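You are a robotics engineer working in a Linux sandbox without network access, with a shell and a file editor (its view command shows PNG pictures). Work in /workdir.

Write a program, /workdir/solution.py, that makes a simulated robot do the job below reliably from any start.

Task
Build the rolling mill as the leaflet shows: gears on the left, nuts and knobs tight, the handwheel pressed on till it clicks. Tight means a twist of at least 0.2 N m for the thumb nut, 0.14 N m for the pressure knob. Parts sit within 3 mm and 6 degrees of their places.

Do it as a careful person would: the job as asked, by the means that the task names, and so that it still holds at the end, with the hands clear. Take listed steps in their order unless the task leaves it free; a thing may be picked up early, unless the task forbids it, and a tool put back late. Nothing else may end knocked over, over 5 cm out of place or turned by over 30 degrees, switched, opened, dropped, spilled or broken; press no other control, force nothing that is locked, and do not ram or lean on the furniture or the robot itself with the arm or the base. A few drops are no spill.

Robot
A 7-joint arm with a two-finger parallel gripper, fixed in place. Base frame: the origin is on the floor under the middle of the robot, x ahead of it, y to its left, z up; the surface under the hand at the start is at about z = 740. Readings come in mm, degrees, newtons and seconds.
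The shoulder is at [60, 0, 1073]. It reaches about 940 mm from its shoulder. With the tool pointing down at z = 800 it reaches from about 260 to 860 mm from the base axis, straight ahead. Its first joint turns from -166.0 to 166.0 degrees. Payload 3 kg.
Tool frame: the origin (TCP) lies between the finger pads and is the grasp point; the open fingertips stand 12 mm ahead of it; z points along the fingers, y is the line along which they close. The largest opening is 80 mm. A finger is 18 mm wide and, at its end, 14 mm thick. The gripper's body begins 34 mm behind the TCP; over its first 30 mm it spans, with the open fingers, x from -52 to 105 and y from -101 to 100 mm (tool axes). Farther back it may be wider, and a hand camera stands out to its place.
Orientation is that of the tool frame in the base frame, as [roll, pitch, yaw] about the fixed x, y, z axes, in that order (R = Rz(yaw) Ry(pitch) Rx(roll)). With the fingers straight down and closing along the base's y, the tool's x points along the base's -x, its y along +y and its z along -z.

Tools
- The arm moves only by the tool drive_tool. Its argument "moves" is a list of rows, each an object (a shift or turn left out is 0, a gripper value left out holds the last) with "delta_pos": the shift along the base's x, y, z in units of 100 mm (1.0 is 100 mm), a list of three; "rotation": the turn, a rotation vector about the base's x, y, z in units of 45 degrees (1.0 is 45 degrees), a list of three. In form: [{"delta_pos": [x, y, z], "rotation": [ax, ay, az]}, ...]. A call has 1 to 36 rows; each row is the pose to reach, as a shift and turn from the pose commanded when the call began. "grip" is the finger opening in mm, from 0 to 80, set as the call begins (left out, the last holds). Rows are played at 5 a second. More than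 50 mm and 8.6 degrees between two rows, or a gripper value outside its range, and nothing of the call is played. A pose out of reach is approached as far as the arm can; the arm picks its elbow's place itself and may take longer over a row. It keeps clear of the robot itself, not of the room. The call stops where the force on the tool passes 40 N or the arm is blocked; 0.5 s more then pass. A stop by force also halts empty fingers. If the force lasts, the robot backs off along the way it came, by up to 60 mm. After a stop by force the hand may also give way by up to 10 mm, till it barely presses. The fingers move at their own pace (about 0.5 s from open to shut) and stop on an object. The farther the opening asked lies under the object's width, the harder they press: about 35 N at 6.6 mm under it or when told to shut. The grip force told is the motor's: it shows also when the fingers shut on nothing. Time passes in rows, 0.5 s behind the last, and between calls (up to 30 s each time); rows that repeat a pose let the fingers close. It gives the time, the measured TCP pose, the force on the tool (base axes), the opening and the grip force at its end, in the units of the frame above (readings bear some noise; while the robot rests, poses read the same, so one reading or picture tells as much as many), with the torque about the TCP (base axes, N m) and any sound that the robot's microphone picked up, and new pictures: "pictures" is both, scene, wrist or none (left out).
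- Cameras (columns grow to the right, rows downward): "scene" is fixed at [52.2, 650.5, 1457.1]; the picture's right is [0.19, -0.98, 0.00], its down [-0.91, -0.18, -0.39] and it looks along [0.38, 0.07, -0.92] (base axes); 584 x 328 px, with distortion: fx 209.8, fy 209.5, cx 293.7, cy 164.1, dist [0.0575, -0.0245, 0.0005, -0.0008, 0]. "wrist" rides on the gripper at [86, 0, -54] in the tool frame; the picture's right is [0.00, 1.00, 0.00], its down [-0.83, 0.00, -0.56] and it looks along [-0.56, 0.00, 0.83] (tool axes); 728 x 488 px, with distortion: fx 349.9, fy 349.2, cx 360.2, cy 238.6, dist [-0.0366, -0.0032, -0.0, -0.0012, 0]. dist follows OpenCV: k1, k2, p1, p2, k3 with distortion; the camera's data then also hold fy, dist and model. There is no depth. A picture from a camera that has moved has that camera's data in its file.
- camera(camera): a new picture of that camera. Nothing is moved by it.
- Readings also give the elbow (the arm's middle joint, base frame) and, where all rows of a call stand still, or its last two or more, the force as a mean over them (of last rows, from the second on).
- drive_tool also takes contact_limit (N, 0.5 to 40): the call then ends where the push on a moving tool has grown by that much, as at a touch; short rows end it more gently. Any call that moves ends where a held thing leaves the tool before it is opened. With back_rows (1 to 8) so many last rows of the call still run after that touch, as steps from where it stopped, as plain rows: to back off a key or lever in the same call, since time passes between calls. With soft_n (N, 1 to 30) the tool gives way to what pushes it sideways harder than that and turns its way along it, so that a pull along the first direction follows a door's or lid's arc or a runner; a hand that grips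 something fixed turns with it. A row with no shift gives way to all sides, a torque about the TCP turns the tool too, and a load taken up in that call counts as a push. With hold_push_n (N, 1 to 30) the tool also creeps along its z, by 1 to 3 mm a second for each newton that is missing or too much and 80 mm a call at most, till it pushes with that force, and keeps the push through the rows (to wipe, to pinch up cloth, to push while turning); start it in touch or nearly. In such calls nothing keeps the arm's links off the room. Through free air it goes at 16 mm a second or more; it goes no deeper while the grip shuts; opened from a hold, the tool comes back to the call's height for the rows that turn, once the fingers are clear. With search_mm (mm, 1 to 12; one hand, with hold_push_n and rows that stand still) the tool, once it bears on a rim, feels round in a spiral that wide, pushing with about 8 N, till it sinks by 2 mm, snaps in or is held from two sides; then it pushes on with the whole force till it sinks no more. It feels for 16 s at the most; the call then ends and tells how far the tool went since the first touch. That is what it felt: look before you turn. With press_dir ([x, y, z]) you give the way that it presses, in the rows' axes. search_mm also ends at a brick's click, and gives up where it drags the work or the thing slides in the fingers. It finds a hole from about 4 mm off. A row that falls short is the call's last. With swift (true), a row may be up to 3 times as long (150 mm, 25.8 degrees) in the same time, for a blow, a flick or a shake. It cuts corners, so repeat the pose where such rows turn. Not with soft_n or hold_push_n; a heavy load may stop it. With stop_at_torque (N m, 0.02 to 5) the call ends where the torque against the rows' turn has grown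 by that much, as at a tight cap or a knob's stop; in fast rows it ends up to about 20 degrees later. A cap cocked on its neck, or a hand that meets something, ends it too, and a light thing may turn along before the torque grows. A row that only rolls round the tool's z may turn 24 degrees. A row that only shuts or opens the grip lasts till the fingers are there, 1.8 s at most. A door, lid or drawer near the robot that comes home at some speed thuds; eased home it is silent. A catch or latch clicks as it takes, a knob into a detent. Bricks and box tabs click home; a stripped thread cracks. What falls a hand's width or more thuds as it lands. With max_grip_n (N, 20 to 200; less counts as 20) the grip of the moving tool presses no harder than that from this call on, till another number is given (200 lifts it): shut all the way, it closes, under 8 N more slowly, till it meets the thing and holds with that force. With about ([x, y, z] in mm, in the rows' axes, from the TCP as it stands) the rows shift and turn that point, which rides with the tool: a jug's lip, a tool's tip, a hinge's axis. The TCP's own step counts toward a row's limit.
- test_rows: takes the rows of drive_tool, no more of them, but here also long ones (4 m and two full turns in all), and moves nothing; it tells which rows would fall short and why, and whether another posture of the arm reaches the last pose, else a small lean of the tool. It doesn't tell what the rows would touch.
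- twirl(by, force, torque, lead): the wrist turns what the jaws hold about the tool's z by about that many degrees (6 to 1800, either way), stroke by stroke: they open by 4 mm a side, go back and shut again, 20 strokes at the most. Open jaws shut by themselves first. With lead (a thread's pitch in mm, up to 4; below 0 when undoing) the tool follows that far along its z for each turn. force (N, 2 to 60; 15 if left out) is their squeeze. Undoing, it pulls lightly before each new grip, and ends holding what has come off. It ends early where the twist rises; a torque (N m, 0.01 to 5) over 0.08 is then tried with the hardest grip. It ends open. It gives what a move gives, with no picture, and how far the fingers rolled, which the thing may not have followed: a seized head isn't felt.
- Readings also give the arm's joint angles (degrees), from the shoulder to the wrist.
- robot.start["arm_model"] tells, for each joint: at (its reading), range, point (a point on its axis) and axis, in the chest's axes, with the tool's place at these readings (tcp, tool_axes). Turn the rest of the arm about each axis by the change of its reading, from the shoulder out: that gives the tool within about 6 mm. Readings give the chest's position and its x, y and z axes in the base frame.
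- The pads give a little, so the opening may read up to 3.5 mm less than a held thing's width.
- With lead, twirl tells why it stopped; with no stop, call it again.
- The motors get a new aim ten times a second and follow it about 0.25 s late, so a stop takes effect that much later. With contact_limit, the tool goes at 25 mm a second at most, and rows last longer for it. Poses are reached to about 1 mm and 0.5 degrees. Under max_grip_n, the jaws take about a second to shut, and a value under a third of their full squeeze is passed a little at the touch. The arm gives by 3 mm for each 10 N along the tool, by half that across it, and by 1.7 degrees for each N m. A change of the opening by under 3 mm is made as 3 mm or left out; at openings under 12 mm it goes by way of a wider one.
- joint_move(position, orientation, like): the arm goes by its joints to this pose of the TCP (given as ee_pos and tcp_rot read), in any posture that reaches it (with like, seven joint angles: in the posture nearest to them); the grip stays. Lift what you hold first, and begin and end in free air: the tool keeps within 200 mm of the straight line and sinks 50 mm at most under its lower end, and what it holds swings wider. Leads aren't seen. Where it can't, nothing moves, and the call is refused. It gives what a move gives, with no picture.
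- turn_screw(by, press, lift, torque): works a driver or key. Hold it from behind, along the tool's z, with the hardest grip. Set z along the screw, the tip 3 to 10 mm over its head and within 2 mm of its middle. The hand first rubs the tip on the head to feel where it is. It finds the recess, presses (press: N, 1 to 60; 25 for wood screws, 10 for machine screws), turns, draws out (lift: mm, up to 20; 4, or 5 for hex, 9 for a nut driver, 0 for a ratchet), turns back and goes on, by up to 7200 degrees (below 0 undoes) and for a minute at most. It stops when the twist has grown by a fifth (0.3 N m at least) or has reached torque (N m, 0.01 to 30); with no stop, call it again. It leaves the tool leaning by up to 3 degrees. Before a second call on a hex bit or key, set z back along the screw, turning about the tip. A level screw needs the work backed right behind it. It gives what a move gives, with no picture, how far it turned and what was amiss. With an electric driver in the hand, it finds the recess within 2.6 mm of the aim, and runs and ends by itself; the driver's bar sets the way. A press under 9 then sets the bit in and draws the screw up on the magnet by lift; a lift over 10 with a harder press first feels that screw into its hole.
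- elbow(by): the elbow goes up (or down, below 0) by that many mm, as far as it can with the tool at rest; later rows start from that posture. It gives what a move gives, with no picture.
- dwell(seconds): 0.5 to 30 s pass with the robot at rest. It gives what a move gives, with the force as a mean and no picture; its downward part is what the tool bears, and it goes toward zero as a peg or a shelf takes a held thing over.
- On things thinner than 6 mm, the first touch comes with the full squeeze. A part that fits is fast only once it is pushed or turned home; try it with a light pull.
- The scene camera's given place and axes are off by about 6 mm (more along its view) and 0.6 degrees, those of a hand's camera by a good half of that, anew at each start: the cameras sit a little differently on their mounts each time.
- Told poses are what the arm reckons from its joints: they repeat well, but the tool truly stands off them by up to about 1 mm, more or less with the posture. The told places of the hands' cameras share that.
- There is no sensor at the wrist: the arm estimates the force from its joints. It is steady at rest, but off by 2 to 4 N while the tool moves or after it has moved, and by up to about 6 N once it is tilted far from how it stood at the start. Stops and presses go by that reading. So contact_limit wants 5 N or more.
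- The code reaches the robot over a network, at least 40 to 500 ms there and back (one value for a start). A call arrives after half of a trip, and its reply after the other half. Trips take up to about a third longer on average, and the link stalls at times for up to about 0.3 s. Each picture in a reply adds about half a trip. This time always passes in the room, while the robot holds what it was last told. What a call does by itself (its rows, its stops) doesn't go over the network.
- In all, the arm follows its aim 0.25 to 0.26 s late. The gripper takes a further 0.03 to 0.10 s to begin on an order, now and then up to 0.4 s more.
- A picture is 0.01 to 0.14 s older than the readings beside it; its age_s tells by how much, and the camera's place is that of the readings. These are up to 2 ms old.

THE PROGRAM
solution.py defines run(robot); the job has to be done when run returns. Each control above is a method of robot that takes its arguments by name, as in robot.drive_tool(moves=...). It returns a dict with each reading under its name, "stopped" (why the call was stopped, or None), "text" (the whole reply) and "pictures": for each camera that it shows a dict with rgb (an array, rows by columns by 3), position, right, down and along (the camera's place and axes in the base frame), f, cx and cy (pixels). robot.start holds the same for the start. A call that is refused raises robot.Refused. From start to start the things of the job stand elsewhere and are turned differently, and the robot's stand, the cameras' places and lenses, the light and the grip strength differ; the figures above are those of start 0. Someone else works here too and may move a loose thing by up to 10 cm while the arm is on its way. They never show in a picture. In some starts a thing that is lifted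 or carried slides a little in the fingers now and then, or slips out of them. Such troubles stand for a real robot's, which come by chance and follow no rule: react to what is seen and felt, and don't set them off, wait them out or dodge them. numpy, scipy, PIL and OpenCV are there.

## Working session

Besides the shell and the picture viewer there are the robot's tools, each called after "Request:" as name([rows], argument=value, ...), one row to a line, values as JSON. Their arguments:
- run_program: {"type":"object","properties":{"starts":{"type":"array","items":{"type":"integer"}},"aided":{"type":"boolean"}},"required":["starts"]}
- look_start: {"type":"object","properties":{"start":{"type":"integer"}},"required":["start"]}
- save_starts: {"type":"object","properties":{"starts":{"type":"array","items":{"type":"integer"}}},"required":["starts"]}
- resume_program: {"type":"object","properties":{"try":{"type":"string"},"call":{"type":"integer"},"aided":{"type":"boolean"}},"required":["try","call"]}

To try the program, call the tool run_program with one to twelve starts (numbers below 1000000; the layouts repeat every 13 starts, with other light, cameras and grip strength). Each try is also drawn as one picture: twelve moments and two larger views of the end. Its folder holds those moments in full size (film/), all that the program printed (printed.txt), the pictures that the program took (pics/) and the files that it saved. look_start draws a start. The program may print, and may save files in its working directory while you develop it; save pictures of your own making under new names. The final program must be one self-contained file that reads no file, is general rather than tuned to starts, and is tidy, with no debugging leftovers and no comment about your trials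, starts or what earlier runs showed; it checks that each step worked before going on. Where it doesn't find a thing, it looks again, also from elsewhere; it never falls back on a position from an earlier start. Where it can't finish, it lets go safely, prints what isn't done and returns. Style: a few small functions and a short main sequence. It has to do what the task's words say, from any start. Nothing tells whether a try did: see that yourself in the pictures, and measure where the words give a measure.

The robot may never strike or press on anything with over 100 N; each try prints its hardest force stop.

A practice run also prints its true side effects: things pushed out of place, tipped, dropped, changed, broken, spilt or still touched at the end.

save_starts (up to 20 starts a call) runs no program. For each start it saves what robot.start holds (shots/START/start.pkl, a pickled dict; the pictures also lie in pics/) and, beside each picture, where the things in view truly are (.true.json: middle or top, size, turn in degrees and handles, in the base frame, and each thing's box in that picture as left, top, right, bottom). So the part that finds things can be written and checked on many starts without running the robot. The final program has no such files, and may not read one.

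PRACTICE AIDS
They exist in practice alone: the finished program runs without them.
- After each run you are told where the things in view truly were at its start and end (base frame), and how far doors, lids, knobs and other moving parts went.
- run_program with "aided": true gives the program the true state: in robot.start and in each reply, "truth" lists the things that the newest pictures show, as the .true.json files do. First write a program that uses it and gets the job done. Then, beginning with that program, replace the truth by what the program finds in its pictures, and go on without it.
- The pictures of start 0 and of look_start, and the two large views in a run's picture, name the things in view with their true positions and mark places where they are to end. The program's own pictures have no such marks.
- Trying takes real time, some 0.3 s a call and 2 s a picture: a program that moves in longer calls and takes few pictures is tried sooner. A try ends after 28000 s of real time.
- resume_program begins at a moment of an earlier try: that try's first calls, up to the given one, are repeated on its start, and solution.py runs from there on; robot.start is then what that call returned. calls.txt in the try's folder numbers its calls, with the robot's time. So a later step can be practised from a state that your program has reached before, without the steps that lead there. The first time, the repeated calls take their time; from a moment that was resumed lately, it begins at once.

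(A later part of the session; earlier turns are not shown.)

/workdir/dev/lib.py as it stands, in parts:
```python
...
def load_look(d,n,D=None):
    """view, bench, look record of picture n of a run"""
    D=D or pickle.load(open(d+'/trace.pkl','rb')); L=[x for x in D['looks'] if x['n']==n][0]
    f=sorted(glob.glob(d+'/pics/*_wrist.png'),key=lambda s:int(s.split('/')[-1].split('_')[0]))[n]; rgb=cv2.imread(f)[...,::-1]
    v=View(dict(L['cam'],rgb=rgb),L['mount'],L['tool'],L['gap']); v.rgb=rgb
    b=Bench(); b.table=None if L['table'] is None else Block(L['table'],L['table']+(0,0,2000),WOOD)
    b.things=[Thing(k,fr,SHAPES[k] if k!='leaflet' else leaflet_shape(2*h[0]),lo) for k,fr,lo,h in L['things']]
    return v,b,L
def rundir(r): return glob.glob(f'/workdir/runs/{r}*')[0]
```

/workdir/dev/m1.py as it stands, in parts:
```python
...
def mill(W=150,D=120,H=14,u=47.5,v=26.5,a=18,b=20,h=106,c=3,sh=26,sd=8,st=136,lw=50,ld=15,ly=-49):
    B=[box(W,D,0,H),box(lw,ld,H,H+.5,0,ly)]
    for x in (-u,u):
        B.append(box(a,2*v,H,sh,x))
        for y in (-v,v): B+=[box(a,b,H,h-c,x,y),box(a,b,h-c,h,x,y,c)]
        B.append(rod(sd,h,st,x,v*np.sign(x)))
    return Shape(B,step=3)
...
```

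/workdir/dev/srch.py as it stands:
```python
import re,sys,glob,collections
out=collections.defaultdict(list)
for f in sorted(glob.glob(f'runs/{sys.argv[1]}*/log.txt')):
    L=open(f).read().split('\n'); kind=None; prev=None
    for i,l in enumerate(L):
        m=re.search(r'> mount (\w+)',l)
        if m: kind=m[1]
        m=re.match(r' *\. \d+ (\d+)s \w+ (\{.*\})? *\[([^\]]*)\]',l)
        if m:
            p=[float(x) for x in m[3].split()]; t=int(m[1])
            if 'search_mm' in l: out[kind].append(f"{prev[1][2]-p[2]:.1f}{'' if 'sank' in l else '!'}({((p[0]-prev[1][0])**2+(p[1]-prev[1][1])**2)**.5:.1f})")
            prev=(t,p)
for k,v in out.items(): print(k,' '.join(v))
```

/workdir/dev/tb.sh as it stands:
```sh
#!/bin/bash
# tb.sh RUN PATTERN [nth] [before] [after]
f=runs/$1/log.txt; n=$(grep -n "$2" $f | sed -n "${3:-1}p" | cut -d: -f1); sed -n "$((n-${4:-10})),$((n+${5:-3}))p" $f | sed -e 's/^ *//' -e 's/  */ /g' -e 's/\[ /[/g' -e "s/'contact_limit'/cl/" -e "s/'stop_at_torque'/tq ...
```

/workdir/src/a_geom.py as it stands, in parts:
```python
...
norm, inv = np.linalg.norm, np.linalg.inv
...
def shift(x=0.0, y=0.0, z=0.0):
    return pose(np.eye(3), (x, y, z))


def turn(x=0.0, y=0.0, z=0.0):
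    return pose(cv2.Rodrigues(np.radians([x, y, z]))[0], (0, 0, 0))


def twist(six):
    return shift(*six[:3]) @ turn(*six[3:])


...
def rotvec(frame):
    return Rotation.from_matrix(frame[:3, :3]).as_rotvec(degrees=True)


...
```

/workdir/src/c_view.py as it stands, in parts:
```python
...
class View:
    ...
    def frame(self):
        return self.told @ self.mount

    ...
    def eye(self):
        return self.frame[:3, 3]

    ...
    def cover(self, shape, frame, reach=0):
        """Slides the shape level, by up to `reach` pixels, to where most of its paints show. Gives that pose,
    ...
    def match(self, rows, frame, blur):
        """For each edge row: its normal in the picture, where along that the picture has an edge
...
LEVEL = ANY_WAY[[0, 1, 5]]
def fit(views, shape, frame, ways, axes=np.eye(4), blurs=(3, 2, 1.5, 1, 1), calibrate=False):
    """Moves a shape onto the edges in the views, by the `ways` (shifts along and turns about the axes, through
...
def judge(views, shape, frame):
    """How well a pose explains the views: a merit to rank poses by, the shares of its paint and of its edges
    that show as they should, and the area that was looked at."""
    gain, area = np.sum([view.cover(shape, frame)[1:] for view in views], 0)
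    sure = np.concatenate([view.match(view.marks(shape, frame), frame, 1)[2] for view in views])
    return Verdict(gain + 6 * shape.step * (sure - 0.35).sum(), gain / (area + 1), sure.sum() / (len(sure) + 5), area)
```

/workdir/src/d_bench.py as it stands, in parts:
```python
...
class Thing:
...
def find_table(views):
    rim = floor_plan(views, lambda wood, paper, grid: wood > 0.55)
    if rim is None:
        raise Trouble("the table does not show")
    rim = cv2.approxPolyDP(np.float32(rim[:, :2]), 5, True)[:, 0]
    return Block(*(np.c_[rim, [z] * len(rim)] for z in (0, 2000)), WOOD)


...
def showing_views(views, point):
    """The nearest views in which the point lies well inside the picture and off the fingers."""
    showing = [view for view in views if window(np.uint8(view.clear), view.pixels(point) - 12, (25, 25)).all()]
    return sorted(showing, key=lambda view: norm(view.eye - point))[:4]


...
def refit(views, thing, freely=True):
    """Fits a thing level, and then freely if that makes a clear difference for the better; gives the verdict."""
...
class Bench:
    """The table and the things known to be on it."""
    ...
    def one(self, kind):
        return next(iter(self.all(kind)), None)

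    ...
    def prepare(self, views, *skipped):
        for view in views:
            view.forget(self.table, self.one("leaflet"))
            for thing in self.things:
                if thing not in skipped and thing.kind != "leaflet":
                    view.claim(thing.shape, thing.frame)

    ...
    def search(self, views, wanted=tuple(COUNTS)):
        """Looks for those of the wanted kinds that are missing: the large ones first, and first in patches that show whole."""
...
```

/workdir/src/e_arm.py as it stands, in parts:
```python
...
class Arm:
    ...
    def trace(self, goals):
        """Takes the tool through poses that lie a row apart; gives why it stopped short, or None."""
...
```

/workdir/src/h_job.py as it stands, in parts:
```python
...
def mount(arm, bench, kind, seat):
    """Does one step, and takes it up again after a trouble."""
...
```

```bash
cd /workdir; export OMP_NUM_THREADS=1; grep -c ' j0' runs/03[12]*/log.txt | grep -v ':0'; cat > dev/m3.py <<'EOF'
# offline: first mill estimate against the final one, for all runs
exec(open('dev/lib.py').read())
for d in sorted(sum([glob.glob(f'runs/{r}*') for r in sys.argv[1:]],[])):
    D=pickle.load(open(d+'/trace.pkl','rb'))
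    if len(D['looks'])<12: continue
    vs=[load_look(d,n,D)[0] for n in range(1,5)]; b=Bench(); b.table=find_table(vs); b.search(vs,['mill']); m=b.one('mill')
    fin=[fr for k,fr,*_ in D['looks'][-1]['things'] if k=='mill'][0]
    if 'start51' in d: fin=shift(530.5,166,740)@turn(z=-90)
    if not m: print(d,'none'); continue
    e=inv(fin)@m.frame; sv=showing_views(vs,m.middle); b.prepare(vs,m); v=judge(sv,m.shape,m.frame); v2=judge(sv,m.shape,refit(sv,Thing('mill',fin,m.shape),False) and fin)
    print(d[5:],e[:3,3],rotvec(e),len(sv),np.array(v),np.array(v2)[:3],D['looks'][-1]['mount'][:3,3],rotvec(D['looks'][-1]['mount']))
EOF
python3 dev/m3.py 032
```

```text
runs/031_start34/log.txt:3
runs/031_start36/log.txt:4
runs/031_start37/log.txt:1
runs/031_start38/log.txt:12
032_start40 [ 0.84  1.93 -5.04] [ 1.23 -0.07 -0.46] 3 [48959.11     0.84     0.52 45881.85] [41525.46     0.81     0.42] [ 1.12 -2.6  -5.6 ] [-0.4  -0.06 -0.34]
032_start41 [ 1.19 -0.77  3.11] [ 0.45 -0.02 -0.13] 3 [56548.35     0.86     0.69 43388.38] [46622.87     0.86     0.51] [ 0.29 -2.97  1.35] [-0.11 -0.03 -0.16]
032_start42 [-4.18 -5.95 -4.98] [-0.48  0.21  0.17] 2 [38136.77     0.8      0.66 30909.08] [17862.88     0.65     0.3 ] [ 1.1  -0.47 -6.36] [0.35 0.57 0.33]
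032_start43 [1.71 3.14 5.39] [ 0.55 -0.   -0.39] 3 [55584.31     0.88     0.61 45729.16] [38464.64     0.83     0.36] [-0.19 -1.38  6.19] [-0.35 -0.17 -0.23]
032_start44 [-2.81 -1.23  0.  ] [0.   0.   0.24] 3 [47825.17     0.84     0.55 43335.26] [41206.3      0.81     0.45] [-1.48 -0.03 -2.99] [0.1  0.62 0.01]
032_start45 [ 0.44 -2.05  0.  ] [ 0.    0.   -0.34] 2 [38106.68     0.86     0.63 30361.31] [30833.49     0.85     0.47] [ 0.56 -2.79 -0.22] [-0.04  0.14 -0.23]
032_start47 [-2.1 -2.   0. ] [0.   0.   0.16] 3 [46686.56     0.8      0.5  46479.97] [40607.5      0.78     0.41] [ 1.09 -0.58 -2.38] [ 0.02  0.21 -0.14]
032_start48 [-1.85  2.48 -4.47] [ 0.97  0.05 -0.34] 3 [48823.27     0.77     0.56 46706.6 ] [38655.19     0.74     0.42] [ 0.3   0.13 -4.43] [-0.23  0.16 -0.19]
032_start49 [ 2.07 -0.27  0.  ] [ 0.    0.   -0.06] 3 [46203.69     0.77     0.5  47046.48] [39082.8      0.76     0.4 ] [-4.52 -0.   -0.22] [0.21 0.18 0.24]
032_start50 [-1.91  2.4   0.  ] [ 0.   0.  -0.1] 3 [56217.21     0.79     0.73 45107.49] [35960.86     0.75     0.38] [-2.48  1.32  1.4 ] [-0.16  0.25 -0.03]
032_start51 [-7.91  5.71  0.  ] [0.   0.   0.98] 2 [29659.03     0.84     0.55 26245.3 ] [14693.25     0.73     0.26] [0. 0. 0.] [0. 0. 0.]
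```

```bash
cd /workdir; export OMP_NUM_THREADS=1; cat > dev/m4.py <<'EOF'
exec(open('dev/lib.py').read())
rng=np.random.default_rng(1)
def variant(k,mill,far,around,close):
    used=around+showing_views(far,mill.middle)
    if k>=1:
        mill.frame=np.mean([view.cover(mill.shape,mill.frame,30)[0] for view in around],0)
    stages=(([], (8, 6, 4, 4, 3, 2, 2, 2, 1.5)), (close, (4, 3, 2, 2, 1.5, 1.5, 1, 1, 1)))
    if k==2: stages=(([], (10,8,8,6,6,6,4, 4, 3, 2, 2, 2)), (close, (6,4,4,3, 3, 2, 2, 1.5, 1.5, 1, 1, 1)))
    for more, blurs in stages:
        for view in more: view.mount = around[0].mount
        mill.frame = fit(used + more, mill.shape, mill.frame, LEVEL, blurs=blurs, calibrate=True)
    return judge(around, mill.shape, mill.frame).edges
for r in sys.argv[1:]:
    d=rundir(r); D=pickle.load(open(d+'/trace.pkl','rb')); L=[load_look(d,n,D) for n in range(1,13)]; vs=[x[0] for x in L]; b=L[5][1]; mill=b.one('mill'); first=mill.frame
    for trial in range(3):
        P=twist(np.r_[rng.normal(0,7,2),0,0,0,rng.normal(0,1.5)])*(trial>0)+np.eye(4)*(trial==0); out=[]
        for k in range(3):
            for v in vs: v.mount=np.eye(4)
            mill.frame=first@P; b.prepare(vs,mill); e=variant(k,mill,vs[:4],vs[4:8],vs[8:]); out.append(f"{mill.frame[:2,3]} e{e:.2f}")
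        print(r,P[:2,3],*out,vs[4].mount[:3,3],flush=True)
EOF
python3 dev/m4.py 032_start51 032_start42 032_start49 032_start43
```

```text
032_start51 [0. 0.] [535.22 169.97] e0.30 [529.89 165.28] e0.63 [529.47 165.08] e0.68 [1.8  5.81 6.12]
032_start51 [-9.12  6.34] [538.56 182.37] e0.21 [530.52 165.7 ] e0.51 [529.49 165.08] e0.68 [1.68 5.75 6.19]
032_start51 [-3.76  4.07] [538.26 174.34] e0.30 [529.94 165.32] e0.63 [529.49 165.08] e0.68 [1.68 5.74 6.19]
032_start42 [0. 0.] [293.01 597.96] e0.66 [293.   597.96] e0.66 [293.01 597.96] e0.66 [ 1.1  -0.48 -6.36]
032_start42 [-5.16 -1.14] [286.59 599.29] e0.30 [293.01 597.96] e0.66 [293.   597.96] e0.66 [ 1.11 -0.47 -6.36]
032_start42 [4.19 0.28] [293.01 597.96] e0.66 [293.   597.96] e0.66 [293.01 597.96] e0.66 [ 1.1  -0.47 -6.36]
032_start49 [0. 0.] [580.12 265.55] e0.69 [580.12 265.55] e0.69 [580.12 265.55] e0.69 [-4.52 -0.   -0.22]
032_start49 [-1.93  9.06] [580.12 265.55] e0.69 [580.12 265.55] e0.69 [580.12 265.55] e0.69 [-4.52 -0.   -0.22]
032_start49 [-18.98 -13.22] [569.83 281.05] e0.19 [580.12 265.55] e0.69 [580.12 265.55] e0.69 [-4.52 -0.   -0.22]
032_start43 [0. 0.] [364.44 598.3 ] e0.60 [364.44 598.3 ] e0.60 [364.44 598.3 ] e0.60 [-0.19 -1.37  6.19]
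032_start43 [14.82 -7.78] [375.45 585.42] e0.25 [364.44 598.3 ] e0.60 [364.44 598.3 ] e0.60 [-0.19 -1.37  6.2 ]
032_start43 [14.3   4.53] [380.52 591.06] e0.22 [364.44 598.3 ] e0.60 [364.44 598.3 ] e0.60 [-0.19 -1.37  6.19]
```

```bash
cd /workdir; dev/tb.sh 032_start40 'did not go into' 1 17 1; for s in 40 41 42 43 45 47; do echo == $s; grep -B3 -A1 'passed 40\|force on the tool pass\|over 40' runs/032_start$s/log.txt | sed -e 's/^ *//' -e 's/  */ /g' -e 's/q[-0-9,]* //' | cut -c1-130; done | head -70
```

```text
> insert 
> enter 
. 129 294s d6 [-264.1 -25.2 199.5] t0 F [-0.7 2.4 -3.9] g 31.6 q75,52,13,60,-11,70,-46 
. 130 297s d8 [0.4 0.1 200.8] t0 F [-1.3 1.4 -3.8] g 31.6 q53,29,11,98,-7,54,-68 
. 131 298s d3 [-0.4 0.2 151.5] t0 F [1.2 -0.6 -2.7] g 31.6 q53,34,11,99,-8,49,-68 
. 132 pic 30
> check_hold 
< check_hold tcp in part [0.3 -0. 3.7] pivot 0.0 err[-0.6 -0.5 -0.2] tilt 0/90 p0.83 e0.34 mill refit [0.1 -0.1] 0.0
. 133 300s d3 [0.5 -1.2 138.7] t0 F [0.4 1.7 -4.8] g 31.6 q54,35,11,99,-8,47,-67 
. 134 301s d2 [0. 0.4 137.9] t0 F [0.5 2.2 -3.8] g 31.6 q54,35,11,99,-8,47,-67 
. 135 303s d6 {cl: 9.0} [-0.1 0.5 129.2] t0 F [0.2 1. -3.2] g 31.6 q54,36,11,99,-9,46,-67 
. 136 304s d2 {cl: 8.4} [0.1 0.6 128.5] t0 F [0.5 0.9 -3.1] g 31.6 q54,36,11,99,-9,46,-67 
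< enter left [-0.2 0.6 80.8]
. 137 312s d35 {cl: 30.0} [0.5 0.7 60. ] t0 F [-0.4 0.6 -4.8] g 31.6 q55,43,9,98,-9,40,-66 
. 138 314s d9 {cl: 30.0} [0. 1.8 57.2] t2 F [-3.2 -7.3 17.4] g 31.6 q55,43,9,99,-9,37,-67 
. 139 316s d8 {cl: 9.5} [0.5 2.8 57.1] t3 F [-1.6 -1.8 -1.5] g 31.6 q54,43,9,99,-10,36,-67 row 4: touch; the commanded pose now lies on the row's line, as far along as the too
. 140 318s d10 [-0.2 2.5 145.2] t2 F [-0.2 2.2 -4.7] g 31.6 q53,34,11,100,-8,45,-68 
! insert the grooved roller did not go into its place
> recover 
== 40
. 110 251s d2 [-49.3 -26.7 116.5] t45 F [0.9 3.4 1.1] g 39.8 
. 111 259s d35 {'contact_limit': 35.0} [-50. -26.3 60.6] t45 F [-2.8 -6.2 23.6] g 39.0 
. 112 261s d4 {'contact_limit': 35.0} [-50.1 -26.3 56.8] t45 F [-5.2 -7.6 28.4] g 38.6 
. 113 262s d8 {'contact_limit': 7.7} [-51.2 -25.5 57.5] t46 F [-3.3 -1.8 5.5] g 39.4 row 3: the force on the tool passed its limit
< feel_top high -0.3 cpu0.2
--
. 332 692s d2 [ 47.6 0.2 169.7] t0 F [0.9 2. 1.1] g 0.0 
. 333 693s d2 [ 47.6 -0. 140.7] t0 F [0.5 1.6 0.7] g 0.0 
. 334 698s d20 {'contact_limit': 35.0} [ 47.3 0.3 117. ] t0 F [-6.8 -9.5 27.7] g 0.0 
. 335 699s d9 {'contact_limit': 8.0} [ 47.3 1.5 116.9] t0 F [-1.5 -2.1 5.6] g 0.0 row 4: the force on the tool passed its limit at
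< feel_top high -0.4 cpu0.1
== 41
. 599 1412s d3 {'hold_push_n': 8, 'search_mm': 4} [ 49.2 -8.3 158.2] t0 F [0. 0.1 4.5] g 32.3 row 3: it sank and bears again, or i
< enter left [-8.3 0.5 6.8] cpu0.6
. 600 1413s d6 {'contact_limit': 7.0} [ 49.1 -8.3 158.2] t0 F [-1.1 0.1 4.6] g 32.3 row 3: touch; the commanded pose now lies on t
. 601 1417s d15 {'stop_at_torque': 0.25} [ 44.2 -1.2 161.3] t2 F [-0.5 1.1 0.6] g 32.5 row 15: the force on the tool passed its li
. 602 1419s d6 {'contact_limit': 7.0} [ 44.2 -1.2 161.3] t2 F [-1.3 -1.3 1.1] g 32.5 row 4: touch; the commanded pose now lies on 
== 42
. 93 198s d4 {'contact_limit': 35.0} [ 49.7 -26.1 54.3] t45 F [-6.8 -7.7 29.4] g 38.8 
. 94 199s d7 {'contact_limit': 7.1} [ 49.7 -26.9 53. ] t46 F [-4.1 -2.5 4.2] g 39.4 row 3: touch; the commanded pose now lies on t
. 95 201s d7 {'contact_limit': 32.3} [ 49.8 -26.4 52.5] t46 F [ -9.3 -10.2 29.1] g 38.3 
. 96 203s d7 {'contact_limit': 7.4} [ 50. -26.4 52.5] t46 F [-5.7 -6. 6.4] g 39.0 row 4: the force on the tool passed its limit at
< feel_top high -4.5 cpu0.2
--
. 397 763s d3 {'contact_limit': 23.1} [ -0.3 0.4 132.9] t0 F [-4.5 -7.8 16.9] g 13.9 
. 398 764s d3 {'contact_limit': 17.1} [ -0.3 0.4 132.9] t0 F [ -5.4 -10.2 22.5] g 13.9 
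. 399 765s d3 {'contact_limit': 11.5} [ -0.5 0.6 132.8] t0 F [ -6.2 -12.5 28.2] g 13.9 
. 400 766s d3 {'contact_limit': 5.8} [ -0.4 0.5 131.9] t0 F [-2.9 -6.4 6.7] g 13.9 row 3: the force on the tool passed its limit a
. 401 768s d3 [ -0.5 0.6 131.9] t0 F [-1.4 -3.5 -1.8] g 13.9 
== 43
. 216 438s d3 [-47.4 -0.2 116.1] t0 F [-0.2 -1.1 1.4] g 0.0 
. 217 439s d2 [-47.1 0.8 116.2] t0 F [-0.1 -0.7 1.2] g 0.0 
. 218 440s d2 [-47.3 -0.2 117.1] t0 F [0.8 0.5 1.1] g 0.0 
. 219 445s d23 {'contact_limit': 35.0} [-48.5 0.8 89.5] t0 F [0. 2.2 2.4] g 0.2 row 23: the force on the tool passed its limit at 
. 220 448s d9 {'contact_limit': 33.7} [-48.2 0.7 89.3] t1 F [-4.5 -8.9 28.4] g 0.2 
== 45
. 404 786s d2 [-47.3 -0.4 169.9] t0 F [-0.6 1. -0.5] g 0.0 
. 405 787s d2 [-47.8 0.4 141.3] t0 F [-1. 1.3 -0.4] g 0.0 
. 406 792s d21 {'contact_limit': 35.0} [-48.4 1.4 118.3] t0 F [-1.6 -8.4 29.1] g 0.0 
. 407 793s d9 {'contact_limit': 5.5} [-48.7 2.7 117.6] t0 F [0.5 0.3 0.9] g 0.0 row 3: the force on the tool passed its limit at 4
< feel_top high 0.1 cpu0.1
== 47
. 186 381s d2 [ 47.9 -0.1 115.9] t0 F [ 0.4 -1.2 0.2] g 0.0 
. 187 382s d2 [ 47.9 -0.1 115.8] t0 F [ 0.6 -1.1 0. ] g 0.0 
. 188 387s d22 {'contact_limit': 35.0} [47.4 0.9 89.2] t0 F [-2.2 -1.1 4. ] g 0.0 row 22: touch; the commanded pose now lies on th
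. 189 390s d9 {'contact_limit': 31.0} [47. 1.4 89. ] t1 F [-3.2 -1.4 5.9] g 0.0 row 9: the force on the tool passed its limit at 4
< feel_top high 0.3 cpu0.1
```

```bash
cd /workdir; W=120 dev/tb.sh 032_start40 '< insert' 3 10 1; echo; W=150 dev/tb.sh 032_start41 'left \[-8.3' 1 17 14 | sed 's/q[-0-9,]* //'; for f in runs/03[12]*/log.txt; do awk '/> mount grooved/{g=1} g&&/< insert/{print prev2; g=0} {prev2=prev; prev=$0}' $f | sed -e 's/  */ /g' -e 's/row.*//'; done | cut -c1-120
```

```text
< check_hold tcp in part [-0.5 0. 3.3] pivot 0.1 err[0.1 -0.2 2. ] tilt 0/90 p0.84 e0.27 mill refit [0.1 -0.1] 0.1
. 163 361s d3 [-0.1 0.2 137.7] t0 F [-0.3 1.1 -2. ] g 31.6 q61,34,2,99,-2,47,-71 
. 164 362s d2 [-1.1 -0.4 138.2] t0 F [0.6 1.4 -3.1] g 31.6 q61,34,3,99,-2,46,-71 
. 165 364s d6 {cl: 9.0} [-0.7 -0.1 129.2] t0 F [-1.8 1.9 -2.5] g 31.6 q61,35,3,99,-2,46,-71 
< enter left [-0.3 -0.1 81.9]
. 166 372s d35 {cl: 30.0} [-0.7 -0.1 62.1] t0 F [0.1 1.9 -3.6] g 31.6 q60,42,3,98,-2,39,-71 
. 167 375s d10 {cl: 30.0} [-0.6 -0.3 48.7] t0 F [-2.8 -2.5 5.2] g 31.6 q62,44,1,98,-1,38,-71 
. 168 376s d4 {cl: 22.3} [-0.5 -0.2 48.7] t0 F [-4.9 -6.1 13.3] g 31.6 q62,44,1,98,-1,38,-71 
. 169 378s d4 {cl: 14.2} [-0.5 -0.2 48.6] t0 F [-7.1 -11.2 23.1] g 31.6 q62,44,1,98,-1,38,-71 
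. 170 379s d4 {cl: 5.0} [-0.4 -0.1 48.5] t1 F [-1.1 -0.4 -1.7] g 31.6 q62,44,2,98,-1,38,-71 row 4: touch; the commanded 
< insert left [0.1 -0. 1.2]
. 171 381s d3 {'grip': 40.6} [-0.7 -0.2 48.4] t1 F [1.3 2.2 0.3] g 40.6 q62,44,2,98,-1,38,-71 

. 588 1376s d3 {'grip': 0.0} [292.3 -2.5 50.4] t0 F [0. -0.8 2.7] g 32.5 
. 589 1378s d5 [292. -3. 79.8] t0 F [-1.4 1.9 -1.4] g 32.5 
< take tcp in part [-0.2 0. -5.1] pivot 0.2 err[1.3 -0.8 29.3] tilt 0/0
> insert 
> enter 
. 590 1381s d6 [291.7 -3.2 200.8] t0 F [-0.9 0.1 0.7] g 32.5 
. 591 1386s d21 [60.1 2.4 199.6] t0 F [1.2 1.2 0. ] g 32.5 
. 592 1388s d2 [46.8 -0.3 200.3] t1 F [-0.1 -1. -0.1] g 32.5 
. 593 1389s d2 [48.4 0. 180. ] t0 F [-1.2 -0.7 0.6] g 32.5 
. 594 pic 71
> check_hold 
< check_hold tcp in part [-0.2 0. -5.1] pivot 0.2 err[-0.1 1.5 0.5] tilt 0/1 p0.84 e0.44 mill refit [-0. 0.2] 0.2
. 595 1391s d3 [47.3 -0.8 166.8] t0 F [-1.1 0.2 1.3] g 32.5 
. 596 1393s d2 [47.2 0. 167.7] t0 F [-1.3 0.4 1. ] g 32.5 
. 597 1395s d6 {cl: 9.0} [47.4 0.2 164.4] t0 F [-0.7 -1.2 0.4] g 32.5 row 5: touch; the commanded pose now lies on the row's
. 598 1396s d5 {cl: 9.6} [47.3 0.4 164.4] t0 F [-0.3 -0.7 0.9] g 32.5 row 4: touch; the commanded pose now lies on the row's
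. 599 1412s d3 {srch: 4} [49.2 -8.3 158.2] t0 F [0. 0.1 4.5] g 32.3 row 3: SANK
< enter left [-8.3 0.5 6.8]
. 600 1413s d6 {cl: 7.0} [49.1 -8.3 158.2] t0 F [-1.1 0.1 4.6] g 32.3 row 3: touch; the commanded pose now lies on the row's
. 601 1417s d15 {tq: 0.25} [44.2 -1.2 161.3] t2 F [-0.5 1.1 0.6] g 32.5 row 15: the force on the tool passed its limit at 62 N 
. 602 1419s d6 {cl: 7.0} [44.2 -1.2 161.3] t2 F [-1.3 -1.3 1.1] g 32.5 row 4: touch; the commanded pose now lies on the row's l
< insert left [-0.6 3.6 9.9]
. 603 1421s d3 {'grip': 41.5} [44.2 -1.2 161.3] t2 F [-2. -1.9 0.4] g 41.4 
> tighten 
. 604 1423s d3 {'grip': 42.0} [44.2 -1.2 161.3] t2 F [-2. -1.9 0.4] g 41.4 
. 605 1426s d12 [44.2 -1.6 161.5] t2 F [-0.3 0.4 1.2] g 41.4 
. 606 1428s d3 [47.7 -0.1 153.9] t0 F [-1.8 0.7 1.5] g 41.4 
. 607 1429s d2 [47.6 0.1 154.8] t0 F [-1.1 0.4 1.7] g 41.4 
. 608 1431s d3 {'grip': 0.0} [47.6 0.1 154.8] t0 F [-1.3 0.4 1.7] g 33.0 
. 609 1437s d15 {tq: 0.25} [47.7 2.1 154.1] t0 F [3.6 3.5 1. ] g 33.0 
. 610 1439s d3 {'grip': 42.0} [47.7 2.2 154.1] t0 F [-2. 0.5 2.5] g 42.0 
. 611 1443s d12 [47.2 0. 154.4] t0 F [0.5 0.4 0. ] g 42.0 
 . 173 384s d3 {'contact_limit': 8.8} [-0.3 0.8 47.9] t0 F [ 0.9 -6.7 19.7] g 31.4 q42,44,33,108,-38,39,-36 
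 . 141 332s d4 {'contact_limit': 19.0} [-1.1 -0.6 48.8] t0 F [-4.8 -6. 13.8] g 31.5 q90,36,-18,115,21,31,-78 
 . 151 321s d2 {'contact_limit': 21.8} [-0. 0.1 46.5] t1 F [-4.7 -4.1 9.1] g 31.2 q6,29,10,127,-12,24,-64 
 . 153 321s d3 {'contact_limit': 9.4} [-1. 0.7 47.9] t0 F [-9.4 -3.5 23.6] g 31.5 q74,49,-45,110,51,43,-90 
 . 171 364s d2 {'contact_limit': 25.7} [-1.1 0.3 46.3] t0 F [-1.2 -1.5 5.3] g 31.2 q66,42,-38,116,44,37,-92 
 . 187 400s d35 {'contact_limit': 30.0} [-0.9 0.6 64.4] t0 F [-1. -0.1 -4.6] g 31.3 q31,37,11,109,-11,35,-41 
 . 141 309s d3 {'contact_limit': 7.7} [-1.6 -0.6 47.4] t0 F [-11.8 -2.5 23.8] g 31.6 q44,26,-21,135,27,22,-90 
 . 191 418s d3 {'contact_limit': 8.8} [-0.7 0.1 47.5] t1 F [ -5.4 -11.7 23.6] g 31.3 q84,38,-9,110,11,32,-68 
 . 169 378s d4 {'contact_limit': 14.2} [-0.5 -0.2 48.6] t0 F [ -7.1 -11.2 23.1] g 31.6 q62,44,1,98,-1,38,-71 
 . 146 372s d3 {'contact_limit': 13.8} [ 0.2 1. 47.9] t0 F [-3.8 -5.4 23.5] g 31.5 q108,43,-38,113,42,38,89 
 . 184 374s d2 {'contact_limit': 6.9} [-0.2 0.4 46. ] t2 F [ -7.2 -13.7 20.9] g 31.3 q65,40,3,106,-3,32,-65 
 . 141 297s d3 {'contact_limit': 13.6} [ 0. 0.2 48.9] t0 F [ -5.7 -10.3 17.9] g 31.4 q54,44,10,97,-11,39,-65 
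 . 161 405s d3 {'contact_limit': 14.5} [ 0. 0.4 48.6] t0 F [-3.5 -6.7 19. ] g 31.5 q65,34,6,116,-6,29,-60 
 . 167 354s d3 {'contact_limit': 10.8} [-0.3 0.3 48.3] t1 F [-2.8 -8.3 21. ] g 31.3 q77,37,-3,111,4,31,-63 
 . 146 311s d2 {'contact_limit': 19.3} [ 0.6 -0. 45.6] t0 F [-3.9 -2. 10. ] g 31.4 q2,30,13,126,-16,25,-61 
 . 148 374s d3 {'contact_limit': 10.6} [-0.5 0.5 48. ] t0 F [-9.4 -3.3 21.5] g 31.5 q72,47,-41,110,47,41,-88 
 . 181 359s d3 {'contact_limit': 14.9} [-0.2 0.7 48. ] t0 F [-4.4 -0.4 16. ] g 31.4 q57,38,-28,117,32,33,-84 
 . 151 319s d3 {'contact_limit': 9.7} [-1. 0.2 47.8] t1 F [-5.9 -5.5 23.9] g 31.6 q32,39,10,109,-12,33,-40 
```

```bash
cd /workdir; python3 dev/srch.py 032;  python3 dev/srch.py 031; for k in knob nut wheel; do echo $k; for f in runs/03[12]*/log.txt; do awk -v k=$k '/> mount /{g=($3==k)} g&&/< (enter|insert) left/{gsub(/cpu.*/,""); gsub(/left /,""); gsub(/ +/," "); gsub(/< enter/,"E"); gsub(/< insert/,"I"); printf "%s",$0}' $f; done; echo; done | cut -c1-2600
```

```text
short 2.1(0.9) 0.9(1.1) 1.9(0.8) 3.6(0.7) 1.2(1.2) 3.0(0.6) 2.6(1.4) 1.3(1.2) 3.5(1.3) 3.3(0.4) 1.0(1.1) 2.8(0.8) 2.0(1.0) 5.3!(1.2) 3.6(1.7) 2.5(0.1) 2.3(1.3) 1.0(1.2) 2.0(1.4) 2.2(0.4)
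tall 3.0(1.0) 2.3(0.3) 4.0(0.9) 4.3(1.1) 3.0(1.3) 5.4!(0.4) 4.8(1.1) 4.3(1.3) 1.2(1.3) 3.8(0.4) 2.0(0.5) 4.9(0.4) 5.9(1.5) 5.2(1.6) 3.8(1.2) 7.0!(0.7) 2.1(0.8) 3.7(0.8) 2.6(1.4) 2.8(0.5)
black 2.7(1.2) 2.3(1.0) 2.7(0.4) 4.9(1.0) 4.4(0.8) 5.6(0.3) 5.3(1.5) 5.2(0.1) 2.9(0.6) 5.4(0.5) 3.7(1.9) 3.7(0.9) 5.9(1.5) 0.6(1.0) 4.6(1.1) 1.0(0.7) 3.2(0.5) 2.7(0.8)
knob 0.0(0.0) 0.0(0.0) 6.2(8.9) 4.6!(1.9) 0.0(0.1) 0.0(0.0) 0.0(0.0) 0.0(0.2) 2.9(2.0) 11.7(4.7) 0.0(0.1) 3.9(2.2) 0.0(0.0) 0.0(0.1) 0.0(0.0) 3.2(2.4) 11.4(2.6) 3.2(1.8) 3.4(1.7) 2.7(1.6)
nut 6.6(1.6) 6.0(1.3)
short 3.3(1.2) 3.1(1.0) 1.6(1.0) 2.4(0.7) 1.3(1.2) 0.7(0.8) 1.0(1.3) 3.4(0.3) 3.4(0.9) 2.0(0.6) 2.6(0.1) 1.6(0.7) 5.2(0.3) 2.3(0.9) 4.4!(1.3) 0.6(1.2) 2.7(1.3)
tall 3.0(0.3) 5.5!(1.3) 4.0(2.0) 4.4(1.7) 8.6!(2.0) 6.2!(0.3) 4.3(1.2) 1.6(1.5) 3.5(1.4) 4.2(0.2) 4.4(1.8) 1.7(1.2) 3.1(0.1) 3.5(1.4) 3.8(1.4) 6.9(1.0) 3.4(0.9) 4.9!(1.2) 3.7(0.7)
black 5.1(1.6) 7.0(0.5) 1.9(1.0) 3.9(0.3) 1.6(1.2) 4.1(0.3) 5.1(1.0) 3.8(0.1) 2.8(0.7) 2.6(1.3) 4.0(1.2)
knob 3.5(1.7) 3.3(1.6) 3.1(1.7) 3.1!(1.9) 0.0(0.1) 0.0(0.1) 12.7(5.2) 0.0(0.1) 2.9(2.0) 0.0(0.1) 0.0(0.1) 0.0(0.1) 0.0(0.1) 0.0(0.1)
nut 6.4(1.8) 6.1(0.1)
knob
 E [ 0.5 -0. 4.3]  E [0.7 1.3 9.6]  I [0.5 2. 8.6]  E [-0.1 -0. 4.5]  E [1.2 0.8 9.6]  I [0.5 1.3 8.4]  E [-0.1 0.6 5.2]  E [ 2.2 0.4 10. ]  I [0.8 2. 8.8]  E [-0.3 -0.3 5.5]  E [-0.2 0.1 5.8]  E [ 0.9 0. 10.4]  I [0.7 0. 9.3]  E [0.3 0.9 9.7]  I [0.7 1. 9.1]  E [-0.8 5. -1.4]  E [ 1. 0.7 10. ]  I [0.1 1. 9.4]  E [-0.2 -0.2 5.5]  E [ 1.6 -0.1 9.9]  I [0.7 1.5 8.7]  E [ 0.3 -0.8 5.1]  E [-0.1 -0.2 10.4]  I [-0.5 -0.2 9.3]  E [-0.2 -0.2 5.3]  E [ 0.4 -0.2 9.2]  I [-0.4 0.4 8.5]  E [ 0.3 -0.2 4.6]  E [ 0.1 -0.4 9.8]  I [-0.8 1. 9. ]  E [-0.2 -0.2 4.4]  E [-0.4 0.7 8.5]  I [ 0.2 -0.1 7.6]  E [0.1 0.6 5.6]  E [-0.2 0.1 9. ]  I [0.4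 0.2 7.9]  E [0.4 0. 5.3]  E [ 0.4 -0.4 9.9]  I [-0.1 -0. 9. ]  E [ 0.4 -0. 5.4]  E [ 0.7 -0.8 10. ]  I [ 0.3 -0.3 8.8]  E [-8.3 0.5 6.8]  I [-0.6 3.6 9.9]  E [-0.4 -0.7 4.7]  E [ 2.3 -0.6 8.4]  I [1.2 0. 7.2]  E [0.5 0.3 9.5]  I [0.5 0.2 8.7]  E [1. 0. 5.4]  E [ 0.7 -0. 10. ]  I [ 0.6 -0.2 8.8]  E [0.3 0.5 9.8]  I [0.3 0.6 9.1]  E [0.1 0.5 4.9]  E [ 0.4 -0. 9.8]  I [-0. 0.4 9.1]  E [ 1.4 0.5 10.1]  I [0.5 0.9 9.3]  E [-3.8 3.1 0.2]  E [ 1.5 -0.1 10.1]  I [ 1.4 -0.3 10. ]  E [-0.3 -0. 5.5]  E [ 2.3 -0.4 8.9]  I [0.4 0.9 7.6]  E [-0.1 -0.3 5.1]  E [ 1.1 -0.8 9.8]  I [ 0.4 -0.3 8.8]  E [ 0.3 -0.1 5.4]  E [0.7 0.3 9.6]  I [0.2 0.8 8.7]  E [-0.3 -0.7 5.6]  E [ 0.8 -0.1 9.5]  I [0.5 0.2 8.3]  E [1.9 0.9 9.7]  I [1.3 0. 9.1]  E [-0.1 -2.8 -0. ]  E [1.6 0.4 9.8]  I [0.3 0.7 9.2]  E [-0.5 -0. 4.6]  E [1.7 0.8 9.3]  I [1.2 1.3 8.4]  E [-0.1 -0.3 5.7]  E [ 2. 0.1 10.1]  I [0.8 1.2 9.2] 
nut
 E [0.5 0.8 9.2]  I [-0.7 1.6 6.9]  E [0.2 0.3 9.4]  I [-0.8 1.1 7.2]  E [-0.4 -0.2 10.1]  I [-0.2 0.3 6.9]  E [-0.3 0.3 10.7]  I [-0.3 -0.2 7.1]  E [0.1 0.2 9.7]  I [0.3 0.6 7.7]  E [ 0.2 0.2 10. ]  I [ 0.1 -0.2 7.7]  E [ 0.2 0.3 10.1]  I [0.1 0.9 7. ]  E [-0.4 -0. 9.9]  I [-0.1 0.7 7.1]  E [ 0.6 -0.4 10.4]  I [ 0.5 -0.4 7. ]  E [ 1.1 -1.2 7.9]  I [-0.3 0. 7.1]  E [-0. 0.2 9.8]  I [-0.3 -0.3 7.1]  E [ 0.9 -0.4 7.8]  I [-0.8 0.7 6.7]  E [-0.2 0.9 10.6]  I [-0.5 -0.1 7.3]  E [-0.3 0.3 9.9]  I [-0.6 0.2 7.1]  E [-0.2 -0.1 9.9]  I [ 0.4 -0.6 7.6]  E [ 0.4 -0.2 10.4]  I [ 0.2 -0.6 7.5]  E [-0.4 0. 10.5]  I [-0.4 -0.2 7.2]  E [-0.9 -0.5 7.2]  I [-0.7 -0.9 6.1]  E [ 0. -0.1 9.5]  I [-0.6 0.4 7.5]  E [-0.1 -0.2 9.6]  I [-0.7 -0.1 7.4]  E [ 0.4 0.2 10.2]  I [-0.3 1.4 7.3]  E [ 0.1 -0.1 10. ]  I [-0.3 0.9 7.4]  E [ 0.5 0.2 10.3]  I [0.1 1. 7.5]  E [ 0.9 -0.2 9.8]  I [-0.4 1.1 7.4]  E [-0.6 0.1 9.7]  I [-0.4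 0.5 7.5]  E [0.1 0. 9.3]  I [-0.5 0.7 7.5]  E [0.6 0.9 8.3]  I [-0.5 1.5 7.5]  E [0.4 0.4 9.1]  I [-0.5 1.2 7.5]  E [0.4 0.7 9.8]  I [0. 0.8 7.4]  E [0.3 0.4 8.2]  I [-0.2 0.5 7.4] 
wheel
 E [ 0. -0.2 10.7]  I [-0.4 -0.8 -3.2]  E [ 0.1 -0.6 12. ]  I [-0.1 -1. -0.2]  E [ 0.2 -0.1 12.1]  I [-0.3 -0.7 -1. ]  E [ 0.2 -0. 12.6]  E [-0.1 -0.4 12.3]  I [-0.5 -1.7 0.3]  E [ 0.1 -0.6 11.3]  I [-0.7 -0.9 0.5]  E [-0.1 0. 12.4]  I [-0.9 -0.1 -1.6]  E [ 0.1 -0. 11.5]  I [-0.5 -0.9 -1.3]  E [-0.3 0.4 11.7]  I [-1.2 -0.3 -3.6]  E [ 0.3 0.1 12.2]  I [-0.6 -0.5 -0.5]  E [-0. 0.1 11.5]  I [ 0.2 -0.4 -0.7]  E [-0.5 -0.3 11.3]  I [-0.4 -0.6 -3.6]  E [-0. -0.6 12.1]  I [-0.5 -0.4 -2.5]  E [ 0.1 0.6 11.8]  I [ 0.2 -0.5 -0.9]  E [ 0.2 -0.2 12.5]  I [ 0.5 -0.3 -0.3] 
```

```bash
cd /workdir; cat > dev/slips.py <<'EOF'
import re,glob,sys
for f in sorted(sum([glob.glob(f'runs/{r}*/log.txt') for r in sys.argv[1:]],[])):
    L=open(f).read().split('\n'); last=-9
    for i,l in enumerate(L):
        if 'slipped' in l and l.strip().startswith('!'):
            if i-last>3:
                calls=[x for x in L[:i] if re.match(r' *\. \d+ \d+s',x)][-2:]
                pos=[re.sub(r' +',' ',re.search(r'\[[^\]]*\] t\d+',c)[0]) for c in calls]
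                nxt=next((x.strip() for x in L[i:] if re.match(r' *[<!] locate',x)),'')
                print(f[5:16],l.split()[1],l.split('the ')[1].split(' slipped')[0],*pos,'thud' in calls[-1],'=>',re.sub(r' +',' ',nxt)[9:80])
            last=i
EOF
python3 dev/slips.py 02 03
```

```text
026_start28 insert thumb nut [ -98. -151.7 170.3] t0 [-19.1 -36.2 170.6] t0 True => nut[-42.3 -96.8 7.5] r2 cpu3.8
026_start28 set_down thumb nut [-320. -180. 44.4] t0 [-260.4 -99.9 34.5] t0 False => nut[-262.8 -102.8 7.5] r2 err[-0.1 0.9 0.5] tilt 180/180 cpu0.9
026_start28 take thumb nut [-180.4 -159.7 15.2] t0 [-179.5 -160. 45.5] t0 False => 
027_start28 take tall bearing [ 200.6 -204.8 26.1] t0 [ 200.9 -205.2 55.6] t0 False => tall[ 204.4 -205.8 16.5] r0 err[-0.4 0.7 0.5] tilt 0/0 cpu1.7
031_start32 take tall bearing [-67.1 158.3 32.3] t1 [-67.1 157.9 59.9] t0 False => tall[-67. 158.6 16.5] r0 err[-1.2 -0.6 0.5] tilt 0/0 cpu2.3
031_start33 enter thumb nut [ -76.8 -169.7 170.8] t0 [-57.9 -59.8 169.8] t0 True => nut[-61.7 -75.6 7.1] r0 err[-0.1 1.1 0.1] tilt 0/0 cpu1.7
031_start33 enter handwheel [113.5 0.2 76.9] t90 [107.5 0.9 77.3] t90 False => no handwheel was found
031_start39 enter tall bearing [-147.2 -75.9 55.6] t0 [-146.4 -75.6 200.2] t0 True => tall[-149.2 -71.7 16.5] r0 err[-0.4 0.2 0.5] tilt 0/0 cpu1.6
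031_start39 enter black bearing [-286.9 -135.6 44.2] t0 [-286.4 -135.7 168.5] t0 True => black[-288.2 -135.1 14. ] r0 err[-0.6 0.2 0. ] tilt 0/0 cpu1.7
032_start42 enter thumb nut [-140.9 -160.2 170.1] t0 [-115.7 -124.1 169.8] t0 True => nut[-131.8 -143.7 7.1] r0 err[-0.9 -0.2 0.1] tilt 0/0 cpu1.7
032_start42 enter thumb nut [-131.8 -143.2 43.9] t0 [-131.6 -143.3 154. ] t0 True => nut[ -46. -217. 7.1] r0 err[-0. 0.1 0.1] tilt 0/0 cpu1.7
```

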